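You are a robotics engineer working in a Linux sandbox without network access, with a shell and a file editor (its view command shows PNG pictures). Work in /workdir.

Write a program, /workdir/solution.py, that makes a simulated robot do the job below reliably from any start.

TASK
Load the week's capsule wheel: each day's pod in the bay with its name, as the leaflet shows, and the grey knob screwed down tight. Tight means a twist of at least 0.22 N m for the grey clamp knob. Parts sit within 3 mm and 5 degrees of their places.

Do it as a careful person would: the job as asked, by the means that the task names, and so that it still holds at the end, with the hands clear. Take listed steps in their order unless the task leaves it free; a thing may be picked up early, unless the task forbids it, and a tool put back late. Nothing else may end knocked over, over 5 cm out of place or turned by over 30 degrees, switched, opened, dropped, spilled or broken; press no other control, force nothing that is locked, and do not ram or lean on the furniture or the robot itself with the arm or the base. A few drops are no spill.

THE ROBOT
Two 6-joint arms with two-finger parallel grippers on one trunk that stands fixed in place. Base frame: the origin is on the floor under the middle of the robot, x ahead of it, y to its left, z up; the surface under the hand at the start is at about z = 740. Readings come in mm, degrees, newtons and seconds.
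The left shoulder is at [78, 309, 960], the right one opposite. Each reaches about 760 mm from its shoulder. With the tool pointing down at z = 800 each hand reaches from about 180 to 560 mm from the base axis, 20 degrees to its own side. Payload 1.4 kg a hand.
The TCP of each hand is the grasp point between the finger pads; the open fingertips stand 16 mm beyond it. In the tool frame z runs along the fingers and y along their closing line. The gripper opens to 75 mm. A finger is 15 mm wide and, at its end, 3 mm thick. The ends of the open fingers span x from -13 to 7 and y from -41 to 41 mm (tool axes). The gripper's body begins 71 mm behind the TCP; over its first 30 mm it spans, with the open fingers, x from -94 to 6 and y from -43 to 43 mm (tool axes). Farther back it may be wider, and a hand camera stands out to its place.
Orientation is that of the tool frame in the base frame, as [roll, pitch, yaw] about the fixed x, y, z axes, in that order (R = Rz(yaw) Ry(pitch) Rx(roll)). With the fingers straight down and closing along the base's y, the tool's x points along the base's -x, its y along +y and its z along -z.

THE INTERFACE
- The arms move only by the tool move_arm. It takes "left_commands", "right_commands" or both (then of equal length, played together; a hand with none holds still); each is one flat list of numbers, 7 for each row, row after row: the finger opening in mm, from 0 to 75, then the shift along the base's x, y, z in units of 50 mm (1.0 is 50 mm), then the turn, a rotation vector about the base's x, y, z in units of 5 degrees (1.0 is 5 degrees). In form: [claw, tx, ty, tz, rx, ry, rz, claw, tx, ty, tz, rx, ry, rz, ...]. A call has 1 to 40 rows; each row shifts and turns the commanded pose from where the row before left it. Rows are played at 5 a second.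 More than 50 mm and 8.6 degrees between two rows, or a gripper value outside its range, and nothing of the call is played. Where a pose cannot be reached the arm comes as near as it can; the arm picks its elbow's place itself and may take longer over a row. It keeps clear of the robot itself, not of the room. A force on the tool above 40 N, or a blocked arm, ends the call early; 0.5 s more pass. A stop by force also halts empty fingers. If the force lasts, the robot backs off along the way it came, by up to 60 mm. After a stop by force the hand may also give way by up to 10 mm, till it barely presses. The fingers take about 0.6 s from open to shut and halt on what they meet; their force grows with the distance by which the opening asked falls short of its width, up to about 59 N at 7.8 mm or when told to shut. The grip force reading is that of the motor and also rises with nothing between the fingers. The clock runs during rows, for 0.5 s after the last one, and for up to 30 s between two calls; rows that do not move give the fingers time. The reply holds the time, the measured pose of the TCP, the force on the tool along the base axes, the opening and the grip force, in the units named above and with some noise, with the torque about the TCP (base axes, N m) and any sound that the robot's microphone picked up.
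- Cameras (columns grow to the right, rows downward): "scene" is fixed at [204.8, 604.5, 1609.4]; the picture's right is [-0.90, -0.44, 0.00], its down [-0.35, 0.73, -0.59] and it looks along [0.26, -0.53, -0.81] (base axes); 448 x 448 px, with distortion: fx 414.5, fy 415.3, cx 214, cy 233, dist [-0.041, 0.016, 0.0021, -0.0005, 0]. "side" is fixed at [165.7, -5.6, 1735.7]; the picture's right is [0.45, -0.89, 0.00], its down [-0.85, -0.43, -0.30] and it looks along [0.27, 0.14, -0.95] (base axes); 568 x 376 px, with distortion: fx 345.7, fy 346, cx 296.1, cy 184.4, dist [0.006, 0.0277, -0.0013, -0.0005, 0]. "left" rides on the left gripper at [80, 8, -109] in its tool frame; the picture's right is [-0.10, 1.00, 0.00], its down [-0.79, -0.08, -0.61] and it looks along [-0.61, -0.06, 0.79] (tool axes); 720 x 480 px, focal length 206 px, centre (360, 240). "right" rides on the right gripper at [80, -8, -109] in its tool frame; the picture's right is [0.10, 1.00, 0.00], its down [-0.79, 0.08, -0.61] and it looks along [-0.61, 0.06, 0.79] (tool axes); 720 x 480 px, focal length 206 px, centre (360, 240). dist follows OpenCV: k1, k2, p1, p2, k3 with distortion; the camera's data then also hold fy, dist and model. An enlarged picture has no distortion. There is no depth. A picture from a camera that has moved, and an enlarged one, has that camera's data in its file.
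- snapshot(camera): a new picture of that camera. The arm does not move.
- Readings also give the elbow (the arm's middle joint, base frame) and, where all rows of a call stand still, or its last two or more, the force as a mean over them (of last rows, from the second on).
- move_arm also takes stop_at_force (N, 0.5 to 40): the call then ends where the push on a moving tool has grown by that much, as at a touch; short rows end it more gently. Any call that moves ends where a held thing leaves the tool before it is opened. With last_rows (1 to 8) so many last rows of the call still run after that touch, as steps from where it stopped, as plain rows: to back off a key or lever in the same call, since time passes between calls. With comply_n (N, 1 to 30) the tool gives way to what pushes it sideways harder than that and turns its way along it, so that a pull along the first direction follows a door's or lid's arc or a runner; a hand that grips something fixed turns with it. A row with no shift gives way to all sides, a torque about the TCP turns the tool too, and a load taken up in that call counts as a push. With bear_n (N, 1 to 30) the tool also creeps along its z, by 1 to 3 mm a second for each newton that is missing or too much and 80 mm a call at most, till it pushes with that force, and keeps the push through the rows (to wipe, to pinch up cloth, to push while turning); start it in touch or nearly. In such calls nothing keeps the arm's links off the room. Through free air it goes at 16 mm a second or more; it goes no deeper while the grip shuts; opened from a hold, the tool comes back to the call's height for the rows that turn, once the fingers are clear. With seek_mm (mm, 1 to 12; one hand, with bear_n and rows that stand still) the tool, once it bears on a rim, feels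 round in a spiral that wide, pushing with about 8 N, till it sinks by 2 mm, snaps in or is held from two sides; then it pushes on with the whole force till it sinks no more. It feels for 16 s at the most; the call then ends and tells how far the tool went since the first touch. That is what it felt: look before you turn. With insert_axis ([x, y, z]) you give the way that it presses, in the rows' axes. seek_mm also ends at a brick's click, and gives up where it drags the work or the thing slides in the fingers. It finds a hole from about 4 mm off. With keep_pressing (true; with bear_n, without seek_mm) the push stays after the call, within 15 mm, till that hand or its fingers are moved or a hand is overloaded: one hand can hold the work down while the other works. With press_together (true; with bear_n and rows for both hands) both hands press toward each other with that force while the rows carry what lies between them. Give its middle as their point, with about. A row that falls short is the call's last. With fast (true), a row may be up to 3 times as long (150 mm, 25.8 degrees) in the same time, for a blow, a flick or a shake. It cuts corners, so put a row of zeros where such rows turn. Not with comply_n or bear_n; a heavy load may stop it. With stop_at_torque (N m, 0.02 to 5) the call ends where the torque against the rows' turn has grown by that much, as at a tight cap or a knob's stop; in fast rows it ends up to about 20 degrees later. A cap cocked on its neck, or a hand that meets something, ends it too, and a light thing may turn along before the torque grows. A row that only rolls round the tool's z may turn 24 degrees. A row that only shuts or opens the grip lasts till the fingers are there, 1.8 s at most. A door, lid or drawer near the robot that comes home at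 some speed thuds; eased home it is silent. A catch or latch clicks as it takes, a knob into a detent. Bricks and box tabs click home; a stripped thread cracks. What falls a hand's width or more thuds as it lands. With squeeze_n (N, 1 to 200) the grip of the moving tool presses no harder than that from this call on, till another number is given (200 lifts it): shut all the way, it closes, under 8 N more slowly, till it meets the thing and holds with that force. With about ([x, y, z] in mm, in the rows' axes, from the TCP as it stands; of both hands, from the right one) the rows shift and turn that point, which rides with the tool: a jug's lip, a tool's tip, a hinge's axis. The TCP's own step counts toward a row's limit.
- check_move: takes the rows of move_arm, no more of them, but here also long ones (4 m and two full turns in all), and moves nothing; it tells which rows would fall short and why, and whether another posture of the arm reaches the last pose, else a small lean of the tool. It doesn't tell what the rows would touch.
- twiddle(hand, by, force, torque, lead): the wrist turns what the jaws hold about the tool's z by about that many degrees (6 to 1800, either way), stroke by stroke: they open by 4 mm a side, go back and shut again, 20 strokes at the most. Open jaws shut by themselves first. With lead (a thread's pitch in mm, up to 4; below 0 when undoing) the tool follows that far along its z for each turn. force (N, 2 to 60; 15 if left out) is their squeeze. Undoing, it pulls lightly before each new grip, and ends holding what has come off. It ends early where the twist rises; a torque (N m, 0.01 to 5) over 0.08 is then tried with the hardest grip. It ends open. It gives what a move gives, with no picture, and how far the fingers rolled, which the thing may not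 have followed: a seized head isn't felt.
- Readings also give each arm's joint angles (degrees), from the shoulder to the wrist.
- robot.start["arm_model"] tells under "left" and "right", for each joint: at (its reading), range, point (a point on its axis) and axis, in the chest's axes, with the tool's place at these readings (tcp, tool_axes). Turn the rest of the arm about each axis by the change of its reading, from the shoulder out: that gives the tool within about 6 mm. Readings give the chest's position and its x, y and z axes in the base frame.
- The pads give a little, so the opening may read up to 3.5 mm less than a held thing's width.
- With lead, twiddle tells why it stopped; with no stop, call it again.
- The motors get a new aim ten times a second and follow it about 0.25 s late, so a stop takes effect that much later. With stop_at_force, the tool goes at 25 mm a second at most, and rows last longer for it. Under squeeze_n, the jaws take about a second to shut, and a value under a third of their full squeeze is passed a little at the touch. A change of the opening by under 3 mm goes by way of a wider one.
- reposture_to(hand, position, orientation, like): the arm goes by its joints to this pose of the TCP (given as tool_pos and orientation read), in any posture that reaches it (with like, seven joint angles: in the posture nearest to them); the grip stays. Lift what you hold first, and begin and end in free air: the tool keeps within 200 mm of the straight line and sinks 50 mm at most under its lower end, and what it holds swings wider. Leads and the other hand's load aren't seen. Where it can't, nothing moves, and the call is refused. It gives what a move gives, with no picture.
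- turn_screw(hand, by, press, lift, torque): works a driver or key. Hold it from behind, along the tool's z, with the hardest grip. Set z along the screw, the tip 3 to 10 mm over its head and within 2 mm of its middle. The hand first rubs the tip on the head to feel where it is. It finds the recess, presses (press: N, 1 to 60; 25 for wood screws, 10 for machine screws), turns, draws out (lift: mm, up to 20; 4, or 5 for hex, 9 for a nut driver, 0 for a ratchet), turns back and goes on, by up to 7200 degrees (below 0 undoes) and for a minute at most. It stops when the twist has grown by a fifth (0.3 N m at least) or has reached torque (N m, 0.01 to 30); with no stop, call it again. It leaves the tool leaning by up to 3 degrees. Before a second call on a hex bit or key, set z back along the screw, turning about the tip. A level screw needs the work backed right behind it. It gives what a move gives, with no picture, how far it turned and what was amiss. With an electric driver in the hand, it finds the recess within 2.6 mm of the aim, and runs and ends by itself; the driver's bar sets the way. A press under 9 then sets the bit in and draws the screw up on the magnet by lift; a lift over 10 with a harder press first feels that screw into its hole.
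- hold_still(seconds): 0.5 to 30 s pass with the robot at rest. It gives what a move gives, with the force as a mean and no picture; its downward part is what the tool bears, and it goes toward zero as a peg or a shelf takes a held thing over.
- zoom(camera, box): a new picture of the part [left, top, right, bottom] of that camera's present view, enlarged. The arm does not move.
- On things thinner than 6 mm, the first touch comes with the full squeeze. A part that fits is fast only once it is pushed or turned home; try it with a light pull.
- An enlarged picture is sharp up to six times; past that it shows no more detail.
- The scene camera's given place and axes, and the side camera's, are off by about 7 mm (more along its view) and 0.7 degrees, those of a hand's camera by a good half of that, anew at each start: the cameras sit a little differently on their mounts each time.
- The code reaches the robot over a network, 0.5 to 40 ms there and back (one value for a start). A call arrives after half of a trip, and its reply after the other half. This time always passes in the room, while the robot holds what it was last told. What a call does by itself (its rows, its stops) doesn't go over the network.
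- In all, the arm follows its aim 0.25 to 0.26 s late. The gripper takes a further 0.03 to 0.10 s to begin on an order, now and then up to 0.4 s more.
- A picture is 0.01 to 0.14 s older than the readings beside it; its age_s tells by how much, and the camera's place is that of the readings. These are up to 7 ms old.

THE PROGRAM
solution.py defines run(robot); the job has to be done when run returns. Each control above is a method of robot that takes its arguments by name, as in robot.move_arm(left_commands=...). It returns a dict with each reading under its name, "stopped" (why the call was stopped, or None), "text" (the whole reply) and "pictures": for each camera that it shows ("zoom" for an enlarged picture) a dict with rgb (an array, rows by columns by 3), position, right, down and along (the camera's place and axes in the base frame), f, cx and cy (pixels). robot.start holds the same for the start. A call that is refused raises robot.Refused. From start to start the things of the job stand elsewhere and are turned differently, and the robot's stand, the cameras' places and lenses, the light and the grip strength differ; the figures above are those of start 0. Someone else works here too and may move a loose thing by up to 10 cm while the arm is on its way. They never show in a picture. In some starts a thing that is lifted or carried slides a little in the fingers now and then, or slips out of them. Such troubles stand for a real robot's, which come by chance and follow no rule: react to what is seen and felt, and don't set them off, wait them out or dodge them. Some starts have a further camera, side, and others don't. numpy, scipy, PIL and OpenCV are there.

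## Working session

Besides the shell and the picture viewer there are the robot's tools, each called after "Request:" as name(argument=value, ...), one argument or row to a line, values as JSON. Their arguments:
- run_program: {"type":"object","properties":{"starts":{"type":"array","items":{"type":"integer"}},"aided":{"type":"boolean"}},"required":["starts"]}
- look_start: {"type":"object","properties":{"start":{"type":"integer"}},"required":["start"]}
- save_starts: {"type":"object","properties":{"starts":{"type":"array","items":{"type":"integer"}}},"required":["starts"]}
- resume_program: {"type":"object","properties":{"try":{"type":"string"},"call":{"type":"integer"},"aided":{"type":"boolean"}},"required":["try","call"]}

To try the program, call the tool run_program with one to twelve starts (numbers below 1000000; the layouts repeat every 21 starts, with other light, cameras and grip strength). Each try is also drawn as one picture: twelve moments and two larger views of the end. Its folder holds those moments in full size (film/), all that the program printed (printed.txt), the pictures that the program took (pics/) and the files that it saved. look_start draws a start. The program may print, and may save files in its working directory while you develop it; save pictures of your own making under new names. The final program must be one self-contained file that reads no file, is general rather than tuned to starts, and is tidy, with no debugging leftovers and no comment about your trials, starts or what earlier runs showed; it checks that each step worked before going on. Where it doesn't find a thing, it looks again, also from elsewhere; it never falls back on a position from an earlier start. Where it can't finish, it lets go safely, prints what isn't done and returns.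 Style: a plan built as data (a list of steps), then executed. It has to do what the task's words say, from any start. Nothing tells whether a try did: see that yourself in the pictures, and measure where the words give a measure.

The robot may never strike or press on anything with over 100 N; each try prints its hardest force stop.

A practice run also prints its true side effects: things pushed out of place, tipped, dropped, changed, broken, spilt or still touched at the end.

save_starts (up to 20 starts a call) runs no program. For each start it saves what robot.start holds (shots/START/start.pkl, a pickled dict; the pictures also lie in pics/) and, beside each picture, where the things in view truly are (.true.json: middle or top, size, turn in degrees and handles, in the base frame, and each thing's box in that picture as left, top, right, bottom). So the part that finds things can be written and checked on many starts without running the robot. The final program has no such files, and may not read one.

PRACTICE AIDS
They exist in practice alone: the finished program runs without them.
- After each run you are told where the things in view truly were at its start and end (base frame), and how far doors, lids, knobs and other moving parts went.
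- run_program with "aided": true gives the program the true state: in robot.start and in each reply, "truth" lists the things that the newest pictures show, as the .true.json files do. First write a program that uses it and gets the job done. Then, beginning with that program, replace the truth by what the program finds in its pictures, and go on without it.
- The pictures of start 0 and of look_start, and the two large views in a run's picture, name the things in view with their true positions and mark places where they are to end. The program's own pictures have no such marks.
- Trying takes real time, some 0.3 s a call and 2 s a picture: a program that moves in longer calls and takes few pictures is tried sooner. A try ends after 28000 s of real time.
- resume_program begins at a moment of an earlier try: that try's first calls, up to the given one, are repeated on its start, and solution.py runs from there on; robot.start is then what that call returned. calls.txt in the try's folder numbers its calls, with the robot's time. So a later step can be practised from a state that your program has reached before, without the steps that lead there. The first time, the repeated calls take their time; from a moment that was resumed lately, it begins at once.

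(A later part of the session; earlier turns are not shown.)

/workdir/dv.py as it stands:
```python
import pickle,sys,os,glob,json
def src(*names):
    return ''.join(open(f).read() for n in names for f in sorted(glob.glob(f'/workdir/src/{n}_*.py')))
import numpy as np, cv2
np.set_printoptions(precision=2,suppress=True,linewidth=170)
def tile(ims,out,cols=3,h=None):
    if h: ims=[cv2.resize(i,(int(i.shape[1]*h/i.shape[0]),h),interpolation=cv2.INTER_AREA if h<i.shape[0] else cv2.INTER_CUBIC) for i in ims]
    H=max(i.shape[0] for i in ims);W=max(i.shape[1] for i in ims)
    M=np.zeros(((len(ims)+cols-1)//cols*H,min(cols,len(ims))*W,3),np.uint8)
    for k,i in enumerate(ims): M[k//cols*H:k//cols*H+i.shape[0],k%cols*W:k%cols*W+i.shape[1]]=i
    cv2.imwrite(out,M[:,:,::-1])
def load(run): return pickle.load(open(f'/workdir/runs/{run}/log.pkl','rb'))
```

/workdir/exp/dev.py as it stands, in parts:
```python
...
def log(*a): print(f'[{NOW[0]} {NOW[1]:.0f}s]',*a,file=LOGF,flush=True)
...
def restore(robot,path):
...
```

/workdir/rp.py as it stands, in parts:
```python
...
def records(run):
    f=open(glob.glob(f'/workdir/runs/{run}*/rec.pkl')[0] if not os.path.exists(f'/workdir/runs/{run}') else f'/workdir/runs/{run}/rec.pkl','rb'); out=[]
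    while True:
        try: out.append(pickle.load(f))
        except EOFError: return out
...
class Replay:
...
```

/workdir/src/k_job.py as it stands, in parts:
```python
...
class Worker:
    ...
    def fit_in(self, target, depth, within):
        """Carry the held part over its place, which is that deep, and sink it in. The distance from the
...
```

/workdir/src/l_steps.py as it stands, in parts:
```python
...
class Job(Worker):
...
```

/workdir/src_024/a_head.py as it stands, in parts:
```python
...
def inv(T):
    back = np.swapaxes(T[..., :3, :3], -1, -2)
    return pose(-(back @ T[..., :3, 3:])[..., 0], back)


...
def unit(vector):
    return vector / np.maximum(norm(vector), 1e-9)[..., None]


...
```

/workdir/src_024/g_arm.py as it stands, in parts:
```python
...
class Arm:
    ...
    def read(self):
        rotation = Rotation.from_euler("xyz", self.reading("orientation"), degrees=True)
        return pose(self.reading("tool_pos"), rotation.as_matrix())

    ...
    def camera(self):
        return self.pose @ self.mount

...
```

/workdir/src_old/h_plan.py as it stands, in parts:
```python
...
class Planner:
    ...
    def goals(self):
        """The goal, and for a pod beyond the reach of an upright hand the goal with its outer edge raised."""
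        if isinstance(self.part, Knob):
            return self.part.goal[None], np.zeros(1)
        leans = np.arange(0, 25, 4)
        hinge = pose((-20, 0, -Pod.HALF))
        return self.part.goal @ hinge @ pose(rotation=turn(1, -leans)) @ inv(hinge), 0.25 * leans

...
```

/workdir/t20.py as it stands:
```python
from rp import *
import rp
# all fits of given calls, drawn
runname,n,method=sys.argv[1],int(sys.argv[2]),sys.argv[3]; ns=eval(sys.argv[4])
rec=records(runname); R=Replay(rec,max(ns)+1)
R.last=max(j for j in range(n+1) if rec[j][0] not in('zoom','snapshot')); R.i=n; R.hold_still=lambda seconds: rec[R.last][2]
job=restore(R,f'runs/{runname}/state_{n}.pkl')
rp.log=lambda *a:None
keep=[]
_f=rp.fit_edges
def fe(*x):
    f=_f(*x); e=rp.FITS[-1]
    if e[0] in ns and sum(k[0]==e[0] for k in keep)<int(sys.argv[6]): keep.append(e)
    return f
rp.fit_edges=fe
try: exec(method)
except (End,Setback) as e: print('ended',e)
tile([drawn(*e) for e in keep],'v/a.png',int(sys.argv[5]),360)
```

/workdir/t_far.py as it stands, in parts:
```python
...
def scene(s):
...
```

View /workdir/v/a.png

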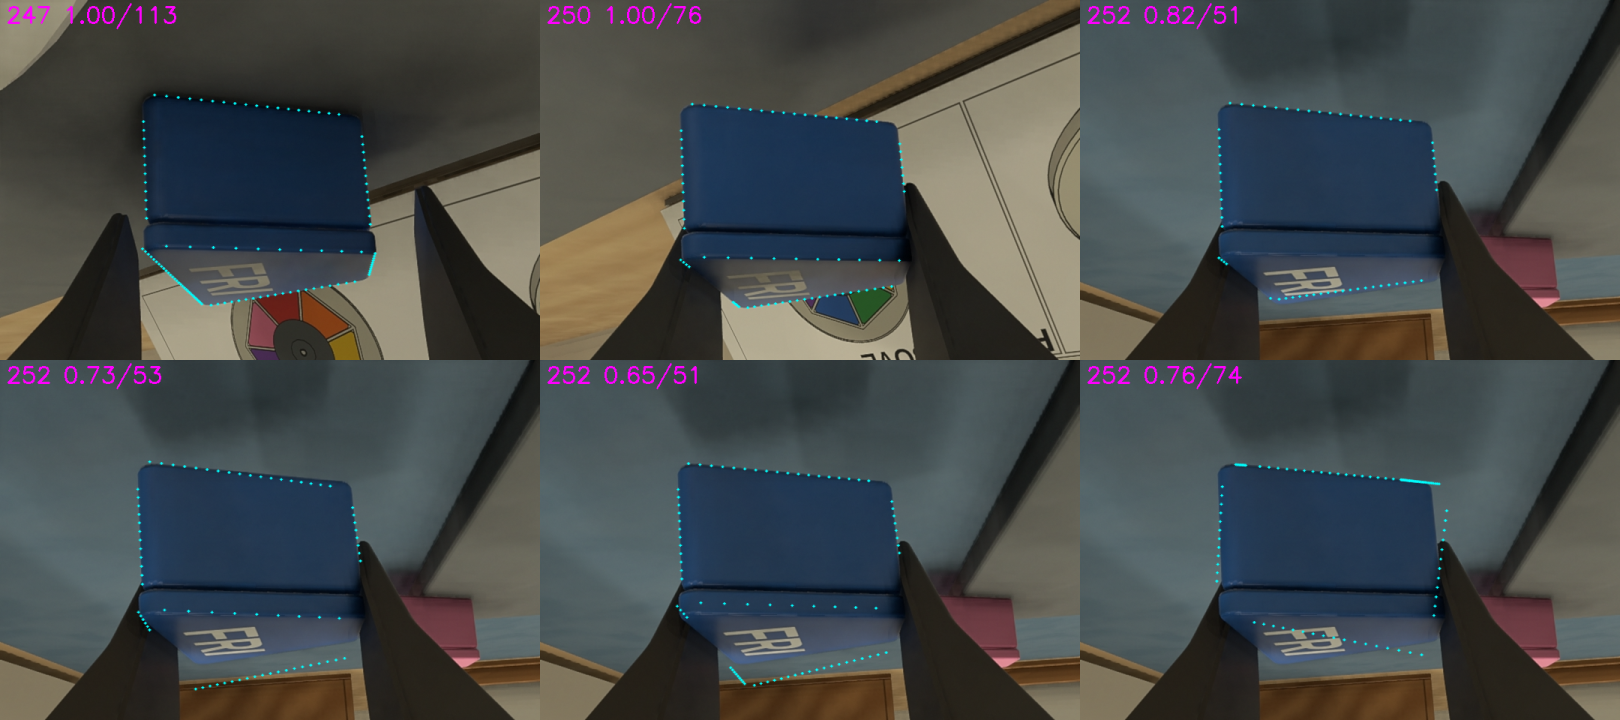

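```bash
cd /workdir; cat > t21.py <<'E'
from rp import *
import rp,re
rp.log=lambda *a:None
for runname in sys.argv[1:]:
    rec=records(runname)
    for m in re.finditer(r'\[(\d+) \d+s\] > fit_in \[(.*?)\] h(\S+) t(\S+) (\S+)',open(f'runs/{runname}/log.txt').read()):
        n=int(m[1]); R=Replay(rec)
        R.last=max(j for j in range(n+1) if rec[j][0] not in('zoom','snapshot')); R.i=n; R.hold_still=lambda seconds: rec[R.last][2]
        job=restore(R,f'runs/{runname}/state_{n}.pkl'); h=job.scene.held; arm=h.arm
        if not isinstance(h.part,Pod): continue
        tg=h.part.goals[int(round(float(m[4])/3))]
        def desc():
            G=inv(h.grip); s=np.sign(G[1,0]); el=np.degrees(np.arcsin(unit(inv(h.place)@arm.camera[:,3])[2] if 0 else unit((inv(h.place)@arm.camera)[:3,3])[2]))
            return np.array([G[1,3]*s,np.degrees(G[0,0]*s),np.degrees(G[2,0]*s),G[0,3],G[2,3],np.degrees(np.arctan2(G[0,2],-G[2,2]))])
        out=[desc()]
        sh=Job.see_held
        def see_held(s): r=sh(s); out.append(desc()); return r
        Job.see_held=see_held
        try: job.fit_in(tg,8,1.2); txt='ok'
        except (End,Setback) as e: txt=str(e)[-10:]
        Job.see_held=sh
        np.set_printoptions(precision=1,suppress=True,linewidth=200,formatter={'float':lambda x:f'{x:5.1f}'})
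        print(runname[9:],n,h.part.name[:3],arm.side[0],f'w{arm.width:.1f}',*out[:4],len(out)-1,txt,flush=True)
E
(python t21.py 025_start{0,1,2,4,5,6} > v/o1.txt 2>&1 &  python t21.py 025_start{7,10,11,12,13,8} > v/o2.txt 2>&1; wait); cat v/o1.txt v/o2.txt | grep -v "^(" | cut -c1-190
```

```text
0 98 Mon l w39.1 [  0.0  -0.4  -0.5  -2.7  15.2   0.1] [  0.3   0.2  -1.2  -2.7  14.8  -1.4] 1 ok
0 138 Tue l w38.8 [ -0.0  -0.3   0.2  -0.6  19.3 -20.2] [  0.1  -0.1   0.0  -0.5  19.1 -20.3] 1 ok
0 205 Wed l w39.2 [  0.1  -0.3  -0.2  -2.9  16.8 -15.2] [  0.2   0.1  -0.4  -3.1  17.1 -15.4] 1 ok
0 241 Thu l w38.9 [  0.2   0.3  -0.5  -4.6  15.5 -25.4] [  0.4   0.7  -1.5  -4.0  14.4 -26.1] [  0.3   0.5  -1.0  -4.4  15.0 -25.7] [  0.3   0.5  -0.9  -4.4  15.1 -25.6] 3 ok
0 331 Fri r w39.1 [ -0.2   0.4  -1.0   1.2  16.9 -45.5] [  0.3  -0.5   0.5   2.3  15.3 -45.7] 1 ok
0 366 Sat l w38.7 [ -0.2   0.1   0.6  -3.7  16.1 -26.1] [ -0.2   0.1   0.5  -3.9  16.5 -25.9] 1 ok
0 400 Sun l w39.0 [  0.2  -0.6   1.3  -3.5  16.8 -15.4] [  0.1  -0.7   1.6  -3.4  16.4 -16.9] 1 ok
1 45 Mon l w39.6 [ -0.5  -0.6   4.4  -4.1  18.6  10.5] [ -0.5  -0.8   4.7  -4.2  18.8  10.5] 1 ok
1 108 Tue l w39.0 [  0.3   0.1  -0.2  -6.1  16.1   0.3] [  0.2   0.2  -0.3  -6.2  16.1  -1.1] [  0.2   0.2  -0.4  -6.2  16.0  -1.1] 2 ok
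1 187 Wed l w38.9 [  0.2  -0.2  -0.1  -1.8  15.7   0.3] [  0.2   0.0  -0.3  -2.2  16.1   0.4] 1 ok
1 250 Thu l w39.3 [  0.2   0.4  -0.1  -4.7  16.0 -10.0] [  0.5   1.2  -1.6  -3.9  14.4 -12.3] 1 ok
1 312 Fri l w39.2 [  0.0   0.3  -0.2  -4.2  15.2   0.4] [  0.1   0.4  -0.5  -4.2  14.9  -0.6] 1 ok
1 371 Sat l w39.2 [  0.0   0.1   0.8  -0.3  16.4 -10.2] [ -0.0   0.0   1.0  -0.5  16.7 -10.6] 1 ok
1 429 Sun l w39.1 [ -0.1  -0.0   0.3  -0.5  15.4  -5.1] [ -0.0  -0.1   0.6  -0.8  15.8  -5.2] 1 ok
2 49 Mon l w39.0 [  0.0  -1.4   0.4  -3.3  17.2   4.7] [  0.2  -2.0   1.2  -3.1  16.9   4.3] 1 ok
2 84 Tue l w38.9 [ -0.1  -0.0   0.3  -3.1  16.6  -0.1] [  0.1   0.2  -0.2  -3.1  16.6  -0.1] 1 ok
2 149 Wed l w39.0 [  0.1   0.1  -0.3  -1.4  16.7  -5.5] [  0.1   0.2  -0.3  -1.7  17.1  -5.1] 1 ok
2 237 Thu l w39.4 [  0.3   1.0  -0.7  -4.4  14.8 -12.5] [  0.4   1.1  -0.9  -4.3  14.7 -12.5] [  0.4   1.1  -1.0  -4.3  14.6 -12.5] 2 ok
2 307 Fri l w38.9 [  0.2  -0.0  -0.5  -2.9  15.1   0.1] [  0.4   0.3  -1.5  -2.6  14.5  -1.4] 1 ok
2 365 Sat l w38.9 [ -0.1   0.3  -0.2  -3.1  16.2 -10.0] [  0.2   1.6  -1.1  -3.9  18.5  -4.6] [  0.1  -0.2   0.1  -3.2  16.5 -10.1] 2 ok
2 430 Sun l w39.2 [ -0.1  -0.5   0.0  -1.9  16.7  -5.4] [ -0.1  -0.4  -0.0  -2.4  17.2  -5.2] 1 ok
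4 73 Mon l w39.2 [  0.3   0.1  -0.1  -1.5  15.7  -0.2] [  0.3  -0.1   0.4  -1.7  16.0  -0.2] 1 ok
4 108 Tue l w39.2 [  0.3  -0.0   0.6  -3.1  14.9   9.5] [  0.3   0.1   0.0  -3.3  15.1   9.4] [  0.3   0.1  -0.0  -3.3  15.0   9.5] [  0.3   0.2  -0.0  -3.3  15.0   9.4] 3 ok
4 195 Wed l w39.4 [ -0.2   0.0  -0.2  -2.8  16.5  -5.2] [ -0.2   0.4  -0.3  -3.4  17.3  -5.1] 1 ok
4 237 Thu l w39.2 [  0.1   1.0  -1.2  -4.3  15.5 -17.0] [ -0.1   0.8  -0.6  -5.2  17.3 -15.1] 1 ok
4 273 Fri r w38.9 [  0.4  -0.8   1.0  -2.4  14.5 -31.3] [ -0.2   0.4  -0.2  -2.9  15.6 -30.7] 1 ok
4 330 Sat l w39.1 [  0.5  -0.1   1.1   0.3  13.6 -15.9] [  0.2  -0.3   1.0   0.4  13.1 -17.7] 1 ok
4 374 Sun r w39.1 [  0.0   0.2  -0.1  -3.0  16.0  -0.3] [  0.0   0.0   0.1  -3.3  16.4  -0.0] 1 ok
5 72 Mon l w39.0 [ -0.0  -0.2   0.2  -1.4  15.2  -0.2] [  0.1  -0.3   0.7  -1.5  15.4   0.0] 1 ok
5 108 Tue l w39.2 [ -0.1  -0.7   0.2  -4.4  15.5  -4.9] [  0.1  -0.3  -0.2  -4.4  15.3  -4.9] 1 ok
5 171 Wed l w38.7 [  0.1  -0.3   0.1  -3.9  17.1   0.1] [  0.1  -0.0  -0.0  -4.4  17.7   0.2] 1 ok
5 211 Thu l w38.7 [  0.1   0.7   0.1  -5.8  17.2  -9.5] [  0.3   1.2  -0.7  -5.3  16.0 -11.7] [  0.2   0.5  -0.8  -5.2  17.5 -12.6] 2 ok
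5 295 Fri l w38.9 [  0.1   0.2  -0.4  -2.1  15.4  -0.1] [  0.5   0.8  -2.2  -1.6  14.6  -1.9] 1 ok
5 329 Sat l w39.0 [ -0.1  -0.0  -0.2  -3.6  17.5 -25.9] [ -0.1   0.0   0.1  -3.5  17.4 -26.2] 1 ok
5 387 Sun l w38.7 [ -0.1  -0.5   0.3  -0.8  16.2  -5.6] [ -0.1  -0.7   1.3  -1.1  16.3  -7.9] 1 ok
6 46 Mon l w39.6 [ -0.4  -0.1   1.8  -4.1  15.4   1.0] [ -0.3  -0.1   1.7  -4.1  15.3   1.0] 1 ok
6 85 Tue l w39.2 [ -0.2   0.5   0.4  -3.3  12.5   0.5] [ -0.1   0.6  -0.2  -3.3  12.3  -1.0] 1 ok
6 147 Wed l w39.0 [ -0.2   0.6   0.3  -3.3  17.9  -4.6] [ -0.1   0.6   0.2  -3.2  17.8  -4.6] 1 ok
6 209 Thu l w39.1 [  0.1   0.9  -1.3  -1.1  15.3 -11.4] [  0.3   1.1  -1.5  -0.9  15.0 -11.3] 1 ok
6 246 Fri l w39.1 [  0.3  -0.5   0.9  -1.9  16.4 -10.5] [  0.2  -0.5   1.5  -1.4  15.5 -11.8] 1 ok
7 43 Mon l w38.7 [  0.3  -1.1   1.9   1.1  15.0 -17.5] [  0.3  -1.3   2.3   1.1  15.0 -17.5] [  0.4  -1.4   2.4   1.2  14.8 -17.5] [  0.4  -1.3   2.3   1.1  14.9 -17.5] 5  not go in
7 134 Mon l w38.9 [ -0.0   0.3  -0.3  -3.2  13.4   0.9] [  0.2   0.7  -1.2  -3.1  12.8  -1.9] 1 ok
7 204 Tue l w39.2 [  0.0  -0.7  -0.4  -2.0  15.8   0.1] [  0.0  -0.7  -0.6  -2.1  15.7  -1.2] 1 ok
7 265 Wed l w39.1 [ -0.0  -0.2   0.3  -4.4  15.1   0.0] [ -0.1   0.0   0.3  -4.7  15.4   0.1] 1 ok
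7 328 Thu l w39.1 [  0.0  -0.3  -0.4  -0.9  14.6 -10.1] [  0.4   0.6  -1.6  -0.2  13.0 -12.4] 1 ok
7 364 Fri l w38.9 [ -0.1  -0.2   0.5  -5.1  16.5   8.3] [ -0.1  -0.1  -0.1  -5.1  16.7   8.2] 1 ok
7 403 Sat l w39.3 [  0.3  -0.2   0.9  -3.2  14.4  -4.9] [  0.3  -0.2   1.0  -3.4  14.5  -5.1] 1 ok
7 458 Sun l w39.3 [ -0.0   0.1  -0.2  -1.3  15.1  -5.3] [ -0.1  -0.2   0.6  -1.6  15.3  -7.6] 1 ok
10 45 Mon l w38.9 [  0.4   3.1  -6.2  -1.7  13.1  -9.9] [  0.2   3.6  -8.1  -2.1  13.3 -10.9] [  0.2   3.8  -8.7  -2.1  13.3 -11.2] [  0.2   3.7  -8.6  -2.1  13.3 -11.1] 5  not go in
10 137 Mon l w38.9 [  0.6  -0.1   0.3  -5.1  17.5  13.4] [  0.4   0.4  -0.1  -4.9  17.4  15.0] 1 ok
10 179 Tue l w39.3 [ -0.5  -0.1   1.1  -6.7  16.9  -1.2] [ -0.5   0.0   1.2  -7.3  17.8   0.6] 1 ok
10 247 Wed l w39.0 [ -0.2   0.1   0.3  -5.0  16.6   0.1] [ -0.4   0.2   0.0  -5.5  17.2   0.1] 1 ok
10 313 Thu l w39.2 [ -0.0   0.6  -1.0  -1.9  14.5  -0.4] [ -0.2   0.6  -0.9  -2.5  15.0  -2.6] 1 ok
10 346 Fri l w39.2 [ -0.2   0.3  -0.7  -2.3  16.3 -26.3] [  0.0   1.0  -0.8  -2.1  19.1 -26.7] 1 ok
10 405 Sat l w39.3 [  0.4  -0.0   0.1  -2.5  13.9  -5.4] [  0.5   0.1  -0.0  -3.5  15.2  -5.3] 1 ok
10 445 Sun l w38.9 [  0.3   0.1   0.2  -1.2  16.7  -0.3] [  0.3   0.3  -0.0  -1.9  17.7   0.1] 1 ok
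11 73 Mon l w38.8 [  0.0   0.1   0.3  -5.3  15.7   1.0] [  0.1  -0.2   0.6  -5.2  15.4   0.4] 1 ok
11 112 Tue l w39.2 [  0.1   0.3  -0.9  -3.5  13.7  -1.6] [  0.2   0.4  -1.0  -3.6  13.9  -0.1] 1 ok
11 175 Wed l w39.1 [  0.2   0.6  -0.7  -1.8  14.8  -5.3] [  0.1   0.3  -0.4  -2.1  15.3  -5.1] 1 ok
11 236 Thu l w38.7 [ -0.1   0.3   0.1  -2.7  16.4 -15.0] [  0.1   0.6  -0.5  -2.4  15.9 -15.4] 1 ok
11 296 Fri l w38.9 [ -0.1   0.1  -0.4  -0.5  16.5  -0.2] [ -0.0   0.0  -0.3  -0.5  16.4  -0.3] 1 ok
11 330 Sat l w39.0 [  0.1   0.2   0.2  -3.6  16.6 -20.9] [ -0.1   0.2   0.9  -3.0  15.6 -21.8] 1 ok
11 364 Sun r w38.8 [ -0.1  -0.3  -0.5  -4.1  15.8  -4.7] [ -0.0  -0.3  -0.4  -4.3  16.1  -4.5] 1 ok
12 43 Mon l w39.1 [  0.1  -0.3   0.7  -5.6  13.6   0.2] [  0.1  -0.5   1.0  -5.6  13.6   0.2] 1 ok
12 137 Tue l w38.6 [  0.1  -0.0   0.1  -4.2  14.5   0.2] [  0.2   0.2  -0.6  -4.2  14.2  -1.3] 1 ok
12 220 Wed l w38.9 [ -0.2  -0.4   0.3  -4.3  15.6  -9.9] [ -0.4  -1.4   1.1  -5.5  18.1  -5.1] 1 ere it was
12 261 Wed l w38.9 [  0.1   0.3  -0.3  -2.0  17.2 -10.1] [ -0.3  -0.8   0.5  -3.2  19.9  -5.4] [  0.0   0.3   0.0  -2.7  18.2  -9.7] 2 ok
12 342 Thu l w38.9 [ -0.2   0.0   1.3  -5.3  16.8 -19.7] [ -0.1   0.3   0.9  -5.0  16.2 -20.3] 1 ok
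12 410 Fri l w39.1 [ -0.1  -0.1  -0.1  -2.2  14.9   0.1] [  0.0  -0.3   0.8  -2.0  14.6  -0.0] 1 ok
12 468 Sat r w38.9 [ -0.1   0.1   0.2  -5.2  14.4 -19.5] [  0.2  -0.5   1.3  -4.4  12.9 -21.2] [  0.3  -0.6   1.3  -4.4  12.9 -21.2] [  0.2  -0.6   1.3  -4.4  12.8 -21.2] 5 ok
12 563 Sun r w39.0 [  0.1  -0.4   0.8  -3.9  16.3 -26.0] [ -0.0  -0.1   0.5  -3.9  16.6 -25.5] [ -0.3   0.4  -0.2  -4.5  17.7 -25.0] 2 ok
13 44 Mon l w38.9 [  0.3   0.5   0.5  -4.0  14.8  -5.3] [  0.4  -0.1   1.8  -3.6  14.0  -7.2] 1 ok
13 108 Tue l w39.2 [ -0.0   0.7   0.1  -6.1  14.7   0.4] [ -0.2   0.4   0.3  -6.6  15.2  -0.7] 1 ok
13 174 Wed l w38.9 [ -0.1   0.4  -0.4  -2.4  16.4  -5.4] [ -0.1   0.4  -0.2  -3.2  17.3  -5.0] 1 ok
13 211 Thu l w39.1 [ -0.2   0.4  -0.3  -3.4  16.1 -14.8] [  0.3   1.3  -1.7  -2.4  14.3 -16.9] 1 ok
13 420 Fri l w38.7 [ -0.2   0.3   0.1  -3.5  12.4   0.4] [ -0.0   0.6  -0.7  -3.4  12.4   0.1] 1 ok
13 454 Sat l w38.9 [  0.3   0.1   0.5  -3.1  16.3 -15.3] [ -0.0   0.5   0.3  -2.5  15.1 -17.1] 1 ok
13 493 Sun l w39.3 [  0.2  -0.2  -0.0  -1.4  16.0 -25.0] [  0.1  -0.3   0.6  -1.2  15.3 -26.2] 1 ok
8 75 Mon l w39.2 [  0.1  -0.4  -0.1  -1.5  15.3   1.4] [  0.1  -0.2  -0.3  -2.0  15.7   0.0] 1 ok
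8 142 Tue l w39.1 [  0.1   0.4   0.4  -4.6  15.8   1.2] [ -0.1   0.4   0.4  -5.1  16.2   0.1] 1 ok
```

```bash
cd /workdir; awk -F'[][ ]' '$2>=34 && $2<=48' runs/025_start10/log.txt | grep -v "check_bays\|trim" | cut -c1-170;  awk -F'[][ ]' '$2>=33 && $2<=62' runs/025_start7/log.txt | grep -v "check_bays\|trim" | cut -c1-170; python t20.py 025_start10 20 'job.seat(job.scene.pods[0])' '[39,42,45,48]' 2 1; cp v/a.png v/b.png;  python t20.py 025_start7 20 'job.seat(job.scene.pods[0])' '[37,40,43,46]' 2 1; python -c "
import cv2,numpy as np
cv2.imwrite('v/a.png',np.hstack([cv2.imread('v/b.png'),cv2.imread('v/a.png')]))"
```

```text
[34 46s]    measure left Sun [-132.3 -204.9   10. ] -> [-130.3 -213.6   11.1] h103.3 t14.0 fit0.97/116 
[35 46s]    measure left cla [118.8 163.9   0. ] -> [120.6 163.5  -2.5] h-0.0 t0.6 fit0.83/133 
[36 46s]    measure right cla [119.5 165.8   0. ] -> [119.6 165.1  -2.1] h-0.0 t0.3 fit0.92/142 
[36 46s]    search [left,right] [Mon,Tue,Wed,Thu,Fri,Sat,Sun,cla] -> None 
[36 46s]    next_transfer True -> <left Mon w40 slant5 room18 FINAL> 
[36 46s] > pick <left Mon w40 slant5 room18 FINAL>
[37 53s]    travel right [-232.7 -634.3  268. ] h177.2 t160.0 -> None 
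[38 57s]    travel left [ -26.3 -194.6   69.8] h103.6 t174.8 -> None 
[39 57s]    measure left Mon -> [ -25.  -201.1   14. ] h13.3 t0.4 fit1.00/113 [ 0.3 -2.3 -0.  -0.2  0.1 -0.3] 
[41 60s]    approach miss [-1.9  0.9  0.  -0.1  0.2  0. ]
[42 60s]    measure left Mon -> [ -24.7 -200.4   13.5] h13.3 t0.7 fit1.00/113 [ 0.3  0.7 -0.5 -0.3  0.1  0. ] 
[45 64s]    measure left Mon -> [ -25.2 -199.9   56.6] h17.0 t6.6 fit0.99/70 [-1.3  1.   3.   5.8 -4.2  3.9] 
[45 64s]    next_transfer True -> <left Mon w40 slant10 room20 FINAL> 
[45 64s] > fit_in [-51.4   0.   29. ] h180.0 t3.0 8.00
[45 64s] saved
[46 70s]    travel left [-51.9  -3.8  79.7] h-93.6 t170.0 -> None 
[47 70s]    learn left fit0.94/401 [ 0.5  1.   0.5  0.  -0.2  0.2]
[47 70s]    held at [-1.5  1.  38.8  0.2  3.  -0.1] F [-0.5 -0.8  0.5]
[48 70s]    measure left Mon -> [-53.3   1.5  66.7] h-179.2 t4.8 fit1.00/67 [ 0.2  0.5 -0.2 -0.8  1.8  1. ] 
[33 45s]    measure right Sun [ -92.  -346.1   10. ] -> [ -86.  -351.3    7.6] h153.7 t11.6 fit0.97/116 
[34 45s]    measure left cla [ 31.4 200.1   0. ] -> [ 30.7 200.4  -0.8] h-0.0 t0.3 fit0.85/142 
[34 45s]    search [left,right] [Mon,Tue,Wed,Thu,Fri,Sat,Sun,cla] -> None 
[34 45s]    next_transfer True -> <left Mon w40 slant15 room42 FINAL> 
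[34 45s] > pick <left Mon w40 slant15 room42 FINAL>
[35 51s]    travel right [-228.2 -616.5  268. ] h178.6 t160.0 -> None 
[36 56s]    travel left [ -61.1 -212.2   69.6] h81.3 t165.2 -> None 
[37 56s]    measure left Mon -> [ -62.  -221.6   13.8] h171.6 t1.1 fit0.99/112 [-0.4 -2.9 -0.4 -1.2  0.4  0.1] 
[39 59s]    approach miss [-0.4 -1.1  2.2  0.   0.1 -0.1]
[40 59s]    measure left Mon -> [ -61.  -220.5   13.7] h171.9 t1.0 fit0.99/112 [ 1.   1.  -0.1  0.1  0.1  0.3] 
[43 62s]    measure left Mon -> [ -61.7 -218.3   52.4] h169.8 t2.2 fit0.99/80 [-0.7  1.4  1.7  2.3  1.2 -1.9] 
[43 62s]    next_transfer True -> <left Mon w40 slant18 room44 FINAL> 
[43 62s] > fit_in [-52.   0.  28.] h180.0 t0.0 8.00
[43 62s] saved
[44 65s]    travel left [-52.2   3.4  80.7] h91.1 t162.5 -> None 
[45 65s]    learn left fit0.96/444 [ 0.1 -0.6  0.  -0.3  0.1  0. ]
[45 65s]    held at [-0.9 -0.2 37.9  0.3 -0.  -0.1] F [0.2 0.1 0.9]
[46 65s]    measure left Mon -> [-53.   -0.2  66. ] h179.6 t0.4 fit0.96/78 [-0.1  0.   0.1  0.   0.3 -0.3] 
[48 68s]    approach miss [-1.5  0.2  0.2 -0.   0.2 -0.1]
[49 68s]    learn left fit0.96/419 [-0.  -0.3  0.4 -0.1  0.1 -0.1]
[49 68s]    held at [-1.5  1.1 11.9  0.   0.1 -0.1] F [-0.3  0.5  1.2]
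[51 72s]    approach miss [-1.5 -0.1  1.2 -0.1  0.1  0. ]
[52 72s]    learn left fit0.95/413 [ 0.1 -0.3 -0.1 -0.1 -0.  -0.1]
[52 72s]    held at [-0.5  0.5 13.  -0.1 -0.   0.1] F [-0.4  0.2  0.4]
[54 73s]    learn left fit0.94/394 [-0.1 -0.4 -0.6  0.   0.  -0.1]
[54 73s]    held at [-0.3  1.3  7.1 -0.1 -0.   0.2] F [0.1 0.2 4. ]
[56 75s]    learn left fit0.96/431 [ 0.3  0.4  0.5 -0.1 -0.1  0.1]
[56 75s]    held at [ 1.2  1.  33.5 -0.1  0.   0.1] F [ 0.2  0.  -1.9]
[57 75s]    measure left Mon -> [-50.9   1.1  61.6] h180.0 t0.2 fit0.98/79 [-0.   0.1  0.1  0.   0.1 -0.1] 
[59 78s]    approach miss [-1.8  0.9 -0.1 -0.2  0.2 -0.2]
[60 78s]    learn left fit0.95/399 [-0.2 -0.3 -0.1 -0.  -0.  -0.1]
[60 78s]    held at [-1.7  2.7 12.  -0.2  0.2 -0.1] F [ 0.5 -0.3  1.1]
[62 82s]    approach miss [-1.3  1.3  0.5 -0.1  0.1 -0.2]
ended 
ended 
```

View /workdir/v/a.png

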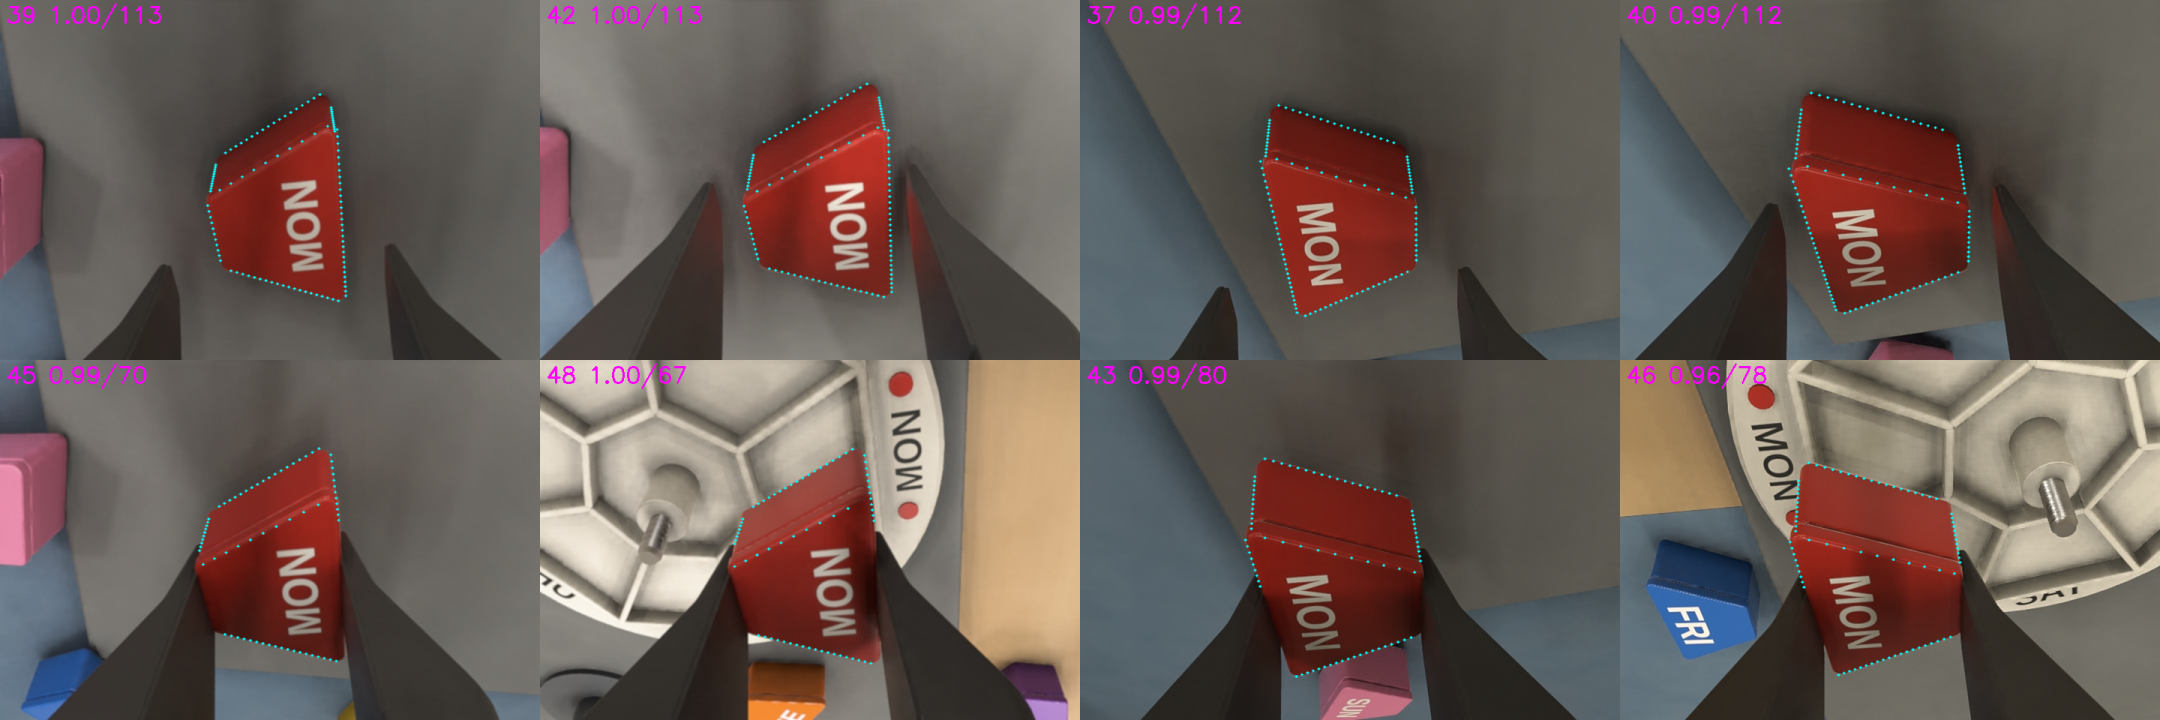

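```bash
cd /workdir; awk -F'[][ ]' '$2>=220 && $2<=232' runs/025_start12/log.txt | grep -v "check_bays\|trim" | cut -c1-170; python t20.py 025_start2 365 'job.fit_in(job.scene.held.part.goal,8,1.2)' 'range(368,369)' 2 2; cp v/a.png v/b.png;  python t20.py 025_start12 220 'job.fit_in(job.scene.held.part.goal,8,1.2)' '[223,229]' 3 2; python -c "
import cv2,numpy as np
from dv import tile
tile([cv2.imread('v/b.png')[...,::-1],cv2.imread('v/a.png')[...,::-1]],'v/a.png',1)"
```

```text
[220 293s]    measure left Wed -> [-175.4  -33.4   40.1] h30.0 t0.2 fit1.00/70 [-1.8 -1.2 -0.2 -0.2  0.1 -0.8] 
[220 293s]    next_transfer True -> <left Wed w40 slant10 room29 FINAL> 
[220 293s] > fit_in [11.6 50.7 28. ] h77.1 t0.0 8.00
[220 293s] saved
[221 297s]    travel left [ 4.8 52.3 80.6] h167.6 t170.1 -> None 
[222 297s]    learn left fit0.97/274 [ 1.7  1.  -0.2  0.1 -0.1  0.2]
[222 297s]    held at [-2.2 -1.4 40.5 -0.1 -0.1 -0.1] F [-0.5  0.2 -0.2]
[223 297s]    measure left Wed -> [10.8 48.7 66.2] h75.9 t5.0 fit0.89/63 [ 1.5 -0.6 -2.3 -1.6 -4.6 -1.1] 
[225 300s]    approach miss [ 0.4  0.5  2.7 -0.2 -0.3 -0.4]
[226 300s]    learn left fit0.97/242 [ 3.4 -1.6  0.9 -0.  -0.   0. ]
[226 300s]    held at [-3.4  2.2 14.  -0.1 -0.2 -0.4] F [-0.1 -0.8 -0.2]
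[228 303s]    approach miss [13.6 -2.4 15.  -1.3 -4.1 -0.3]
[229 303s]    held at [13.9 -3.  25.7 -1.2 -3.9 -0.1] F [-12.7   5.5   0.2]
[229 303s] SETBACK in fit_in the wheel is not where it was
[229 303s] > recover
[230 305s]    next_transfer False -> <left Wed w40 slant5 room39 [-165.  -90.    2.] h0.0 t0.0> 
[230 305s] > stand [-165.  -90.    2.] h0.0 t0.0
[231 310s]    travel left [-165.   -82.9   49.6] h91.4 t174.8 -> None 
[232 310s]    learn left fit0.98/223 [-4.7 -0.   0.4  0.4  0.   0.2]
ended 
ended the wheel is not where it was
```

View /workdir/v/a.png

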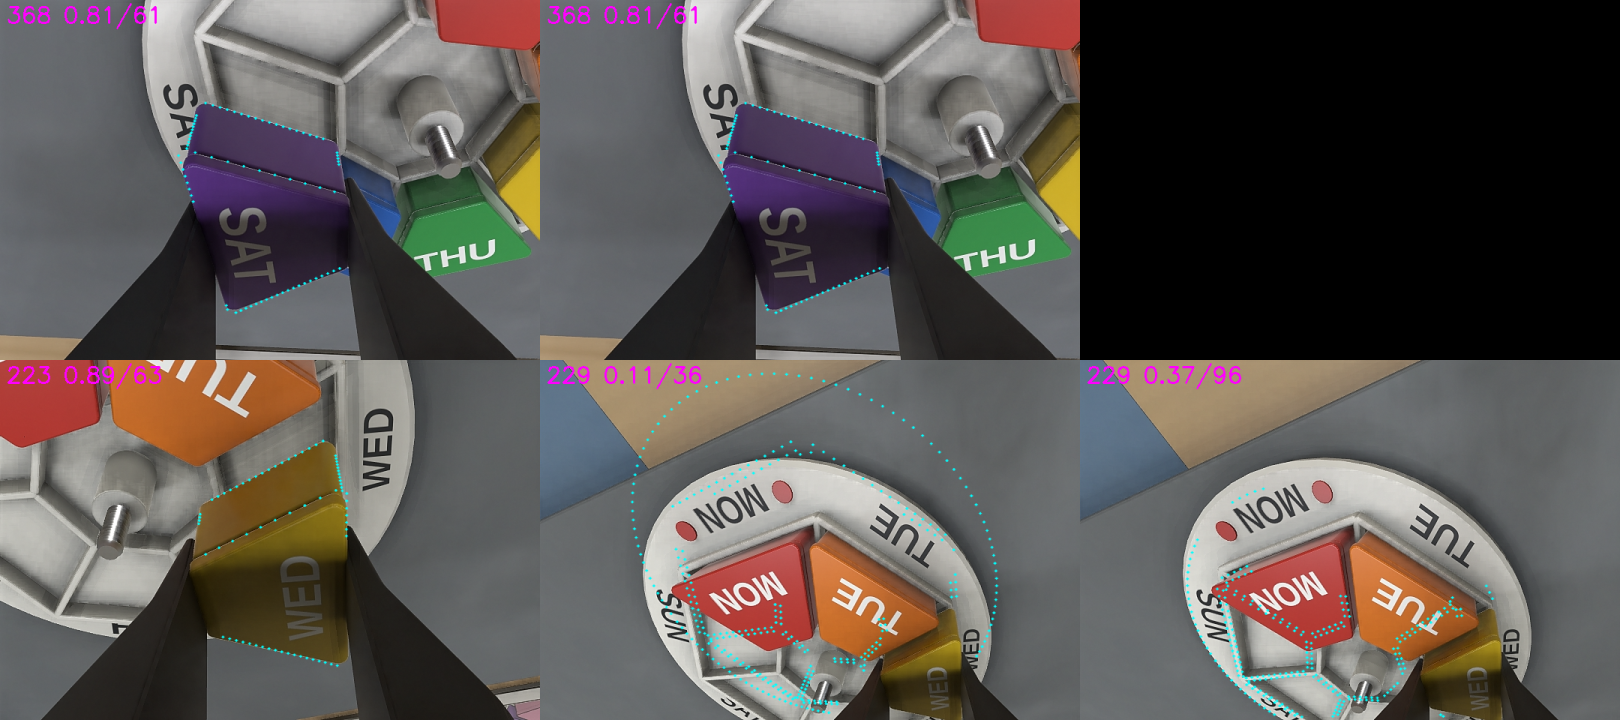

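```bash
cd /workdir; grep -E "SETBACK|STOP|SOUND|UNSEAT|next_tr|> seat|> overlook|> insp|> mount|> tight" runs/025_start10/log.txt | awk -F'[][ ]' '$2>=400' | cut -c1-150 | head -80; ls runs/025_start10/film | head -20
```

```text
[405 468s]    next_transfer True -> <left Sat w40 slant5 room34 FINAL> 
[421 486s] > seat Sun
[425 494s] UNSEATED Tuesday pod
[435 494s]    next_transfer True -> <left Sun w40 slant0 room34 FINAL> 
[445 513s]    next_transfer True -> <left Sun w40 slant0 room34 FINAL> 
[461 532s] > seat Tue
[473 540s] > overlook right 0 130 [  -8.8 -572.4   14.1]
[479 547s] > overlook left 0 130 [  -8.8 -572.4   14.1]
[485 557s]    next_transfer True -> <right Tue w57 slant20 room17 [ -65. -180.   14.] h150.0 t0.0> 
[488 569s] SETBACK in pick the Tuesday pod is not where it was
[488 569s] > seat Tue
[498 575s] > overlook right 0 130 [ -21.8 -574.2   23.7]
[504 582s] > overlook left 0 130 [ -21.8 -574.2   23.7]
[508 591s]    next_transfer True -> <right Tue w40 slant27 room28 [ -65.  -180.    20.5] h30.0 t90.0> 
[511 605s]    next_transfer True -> <right Tue w57 slant30 room50 [-165.  -90.    2.] h180.0 t180.0> 
[513 628s] SETBACK in pick the Tuesday pod is not where it was
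[513 628s] > seat Tue
[539 641s] > overlook right 0 130 [  -5.5 -558.4   13.1]
[543 647s] > overlook left 0 130 [  -5.5 -558.4   13.1]
[547 656s]    next_transfer True -> <right Tue w40 slant0 room24 [-165.  -90.    2.] h60.0 t0.0> 
[551 666s] SETBACK in pick the Tuesday pod is not where it was
[551 666s] > seat Tue
[574 676s] > overlook right 0 130 [   2.4 -565.    10.2]
[579 683s] > overlook left 0 130 [   2.4 -565.    10.2]
[585 692s]    next_transfer True -> <right Tue w57 slant15 room20 [ -65. -180.   14.] h150.0 t0.0> 
[588 704s]    next_transfer True -> <right Tue w28 slant51 room39 [ -65.  -180.    20.5] h-30.0 t90.0> 
[600 724s] SETBACK in pick the fingers did not close on the Tuesday pod
[602 726s] > seat Tue
[628 742s] UNSEATED Monday pod
[659 749s] SETBACK in survey the Tuesday pod is nowhere to be seen
[659 749s] > seat Mon
[692 761s] > overlook right 0 130 [ 137.4 -776.2   12.4]
[699 771s] > overlook left 0 130 [ 137.4 -776.2   12.4]
[699 771s]    next_transfer True -> <right Mon w57 slant60 room46 [ -65. -180.   14.] h0.0 t180.0> 
[701 791s] SETBACK in pick the Monday pod is not where it was
[702 793s] > seat Mon
[718 795s] > overlook right 0 130 [ 135.4 -776.    12.3]
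[725 805s] > overlook left 0 130 [ 135.4 -776.    12.3]
[725 805s]    next_transfer True -> <right Mon w57 slant60 room46 [ -65. -180.   14.] h0.0 t180.0> 
[727 825s] SETBACK in pick the Monday pod is not where it was
[728 828s] > seat Mon
[746 833s] > overlook left 0 130 [-43.9  13.8  18.6]
[750 842s] > seat Tue
[792 864s] SETBACK in survey the Tuesday pod is nowhere to be seen
00_0s.png
01_46s.png
02_70s.png
03_108s.png
04_138s.png
05_201s.png
06_254s.png
07_356s.png
08_444s.png
09_628s.png
10_738s.png
11_871s.png
```

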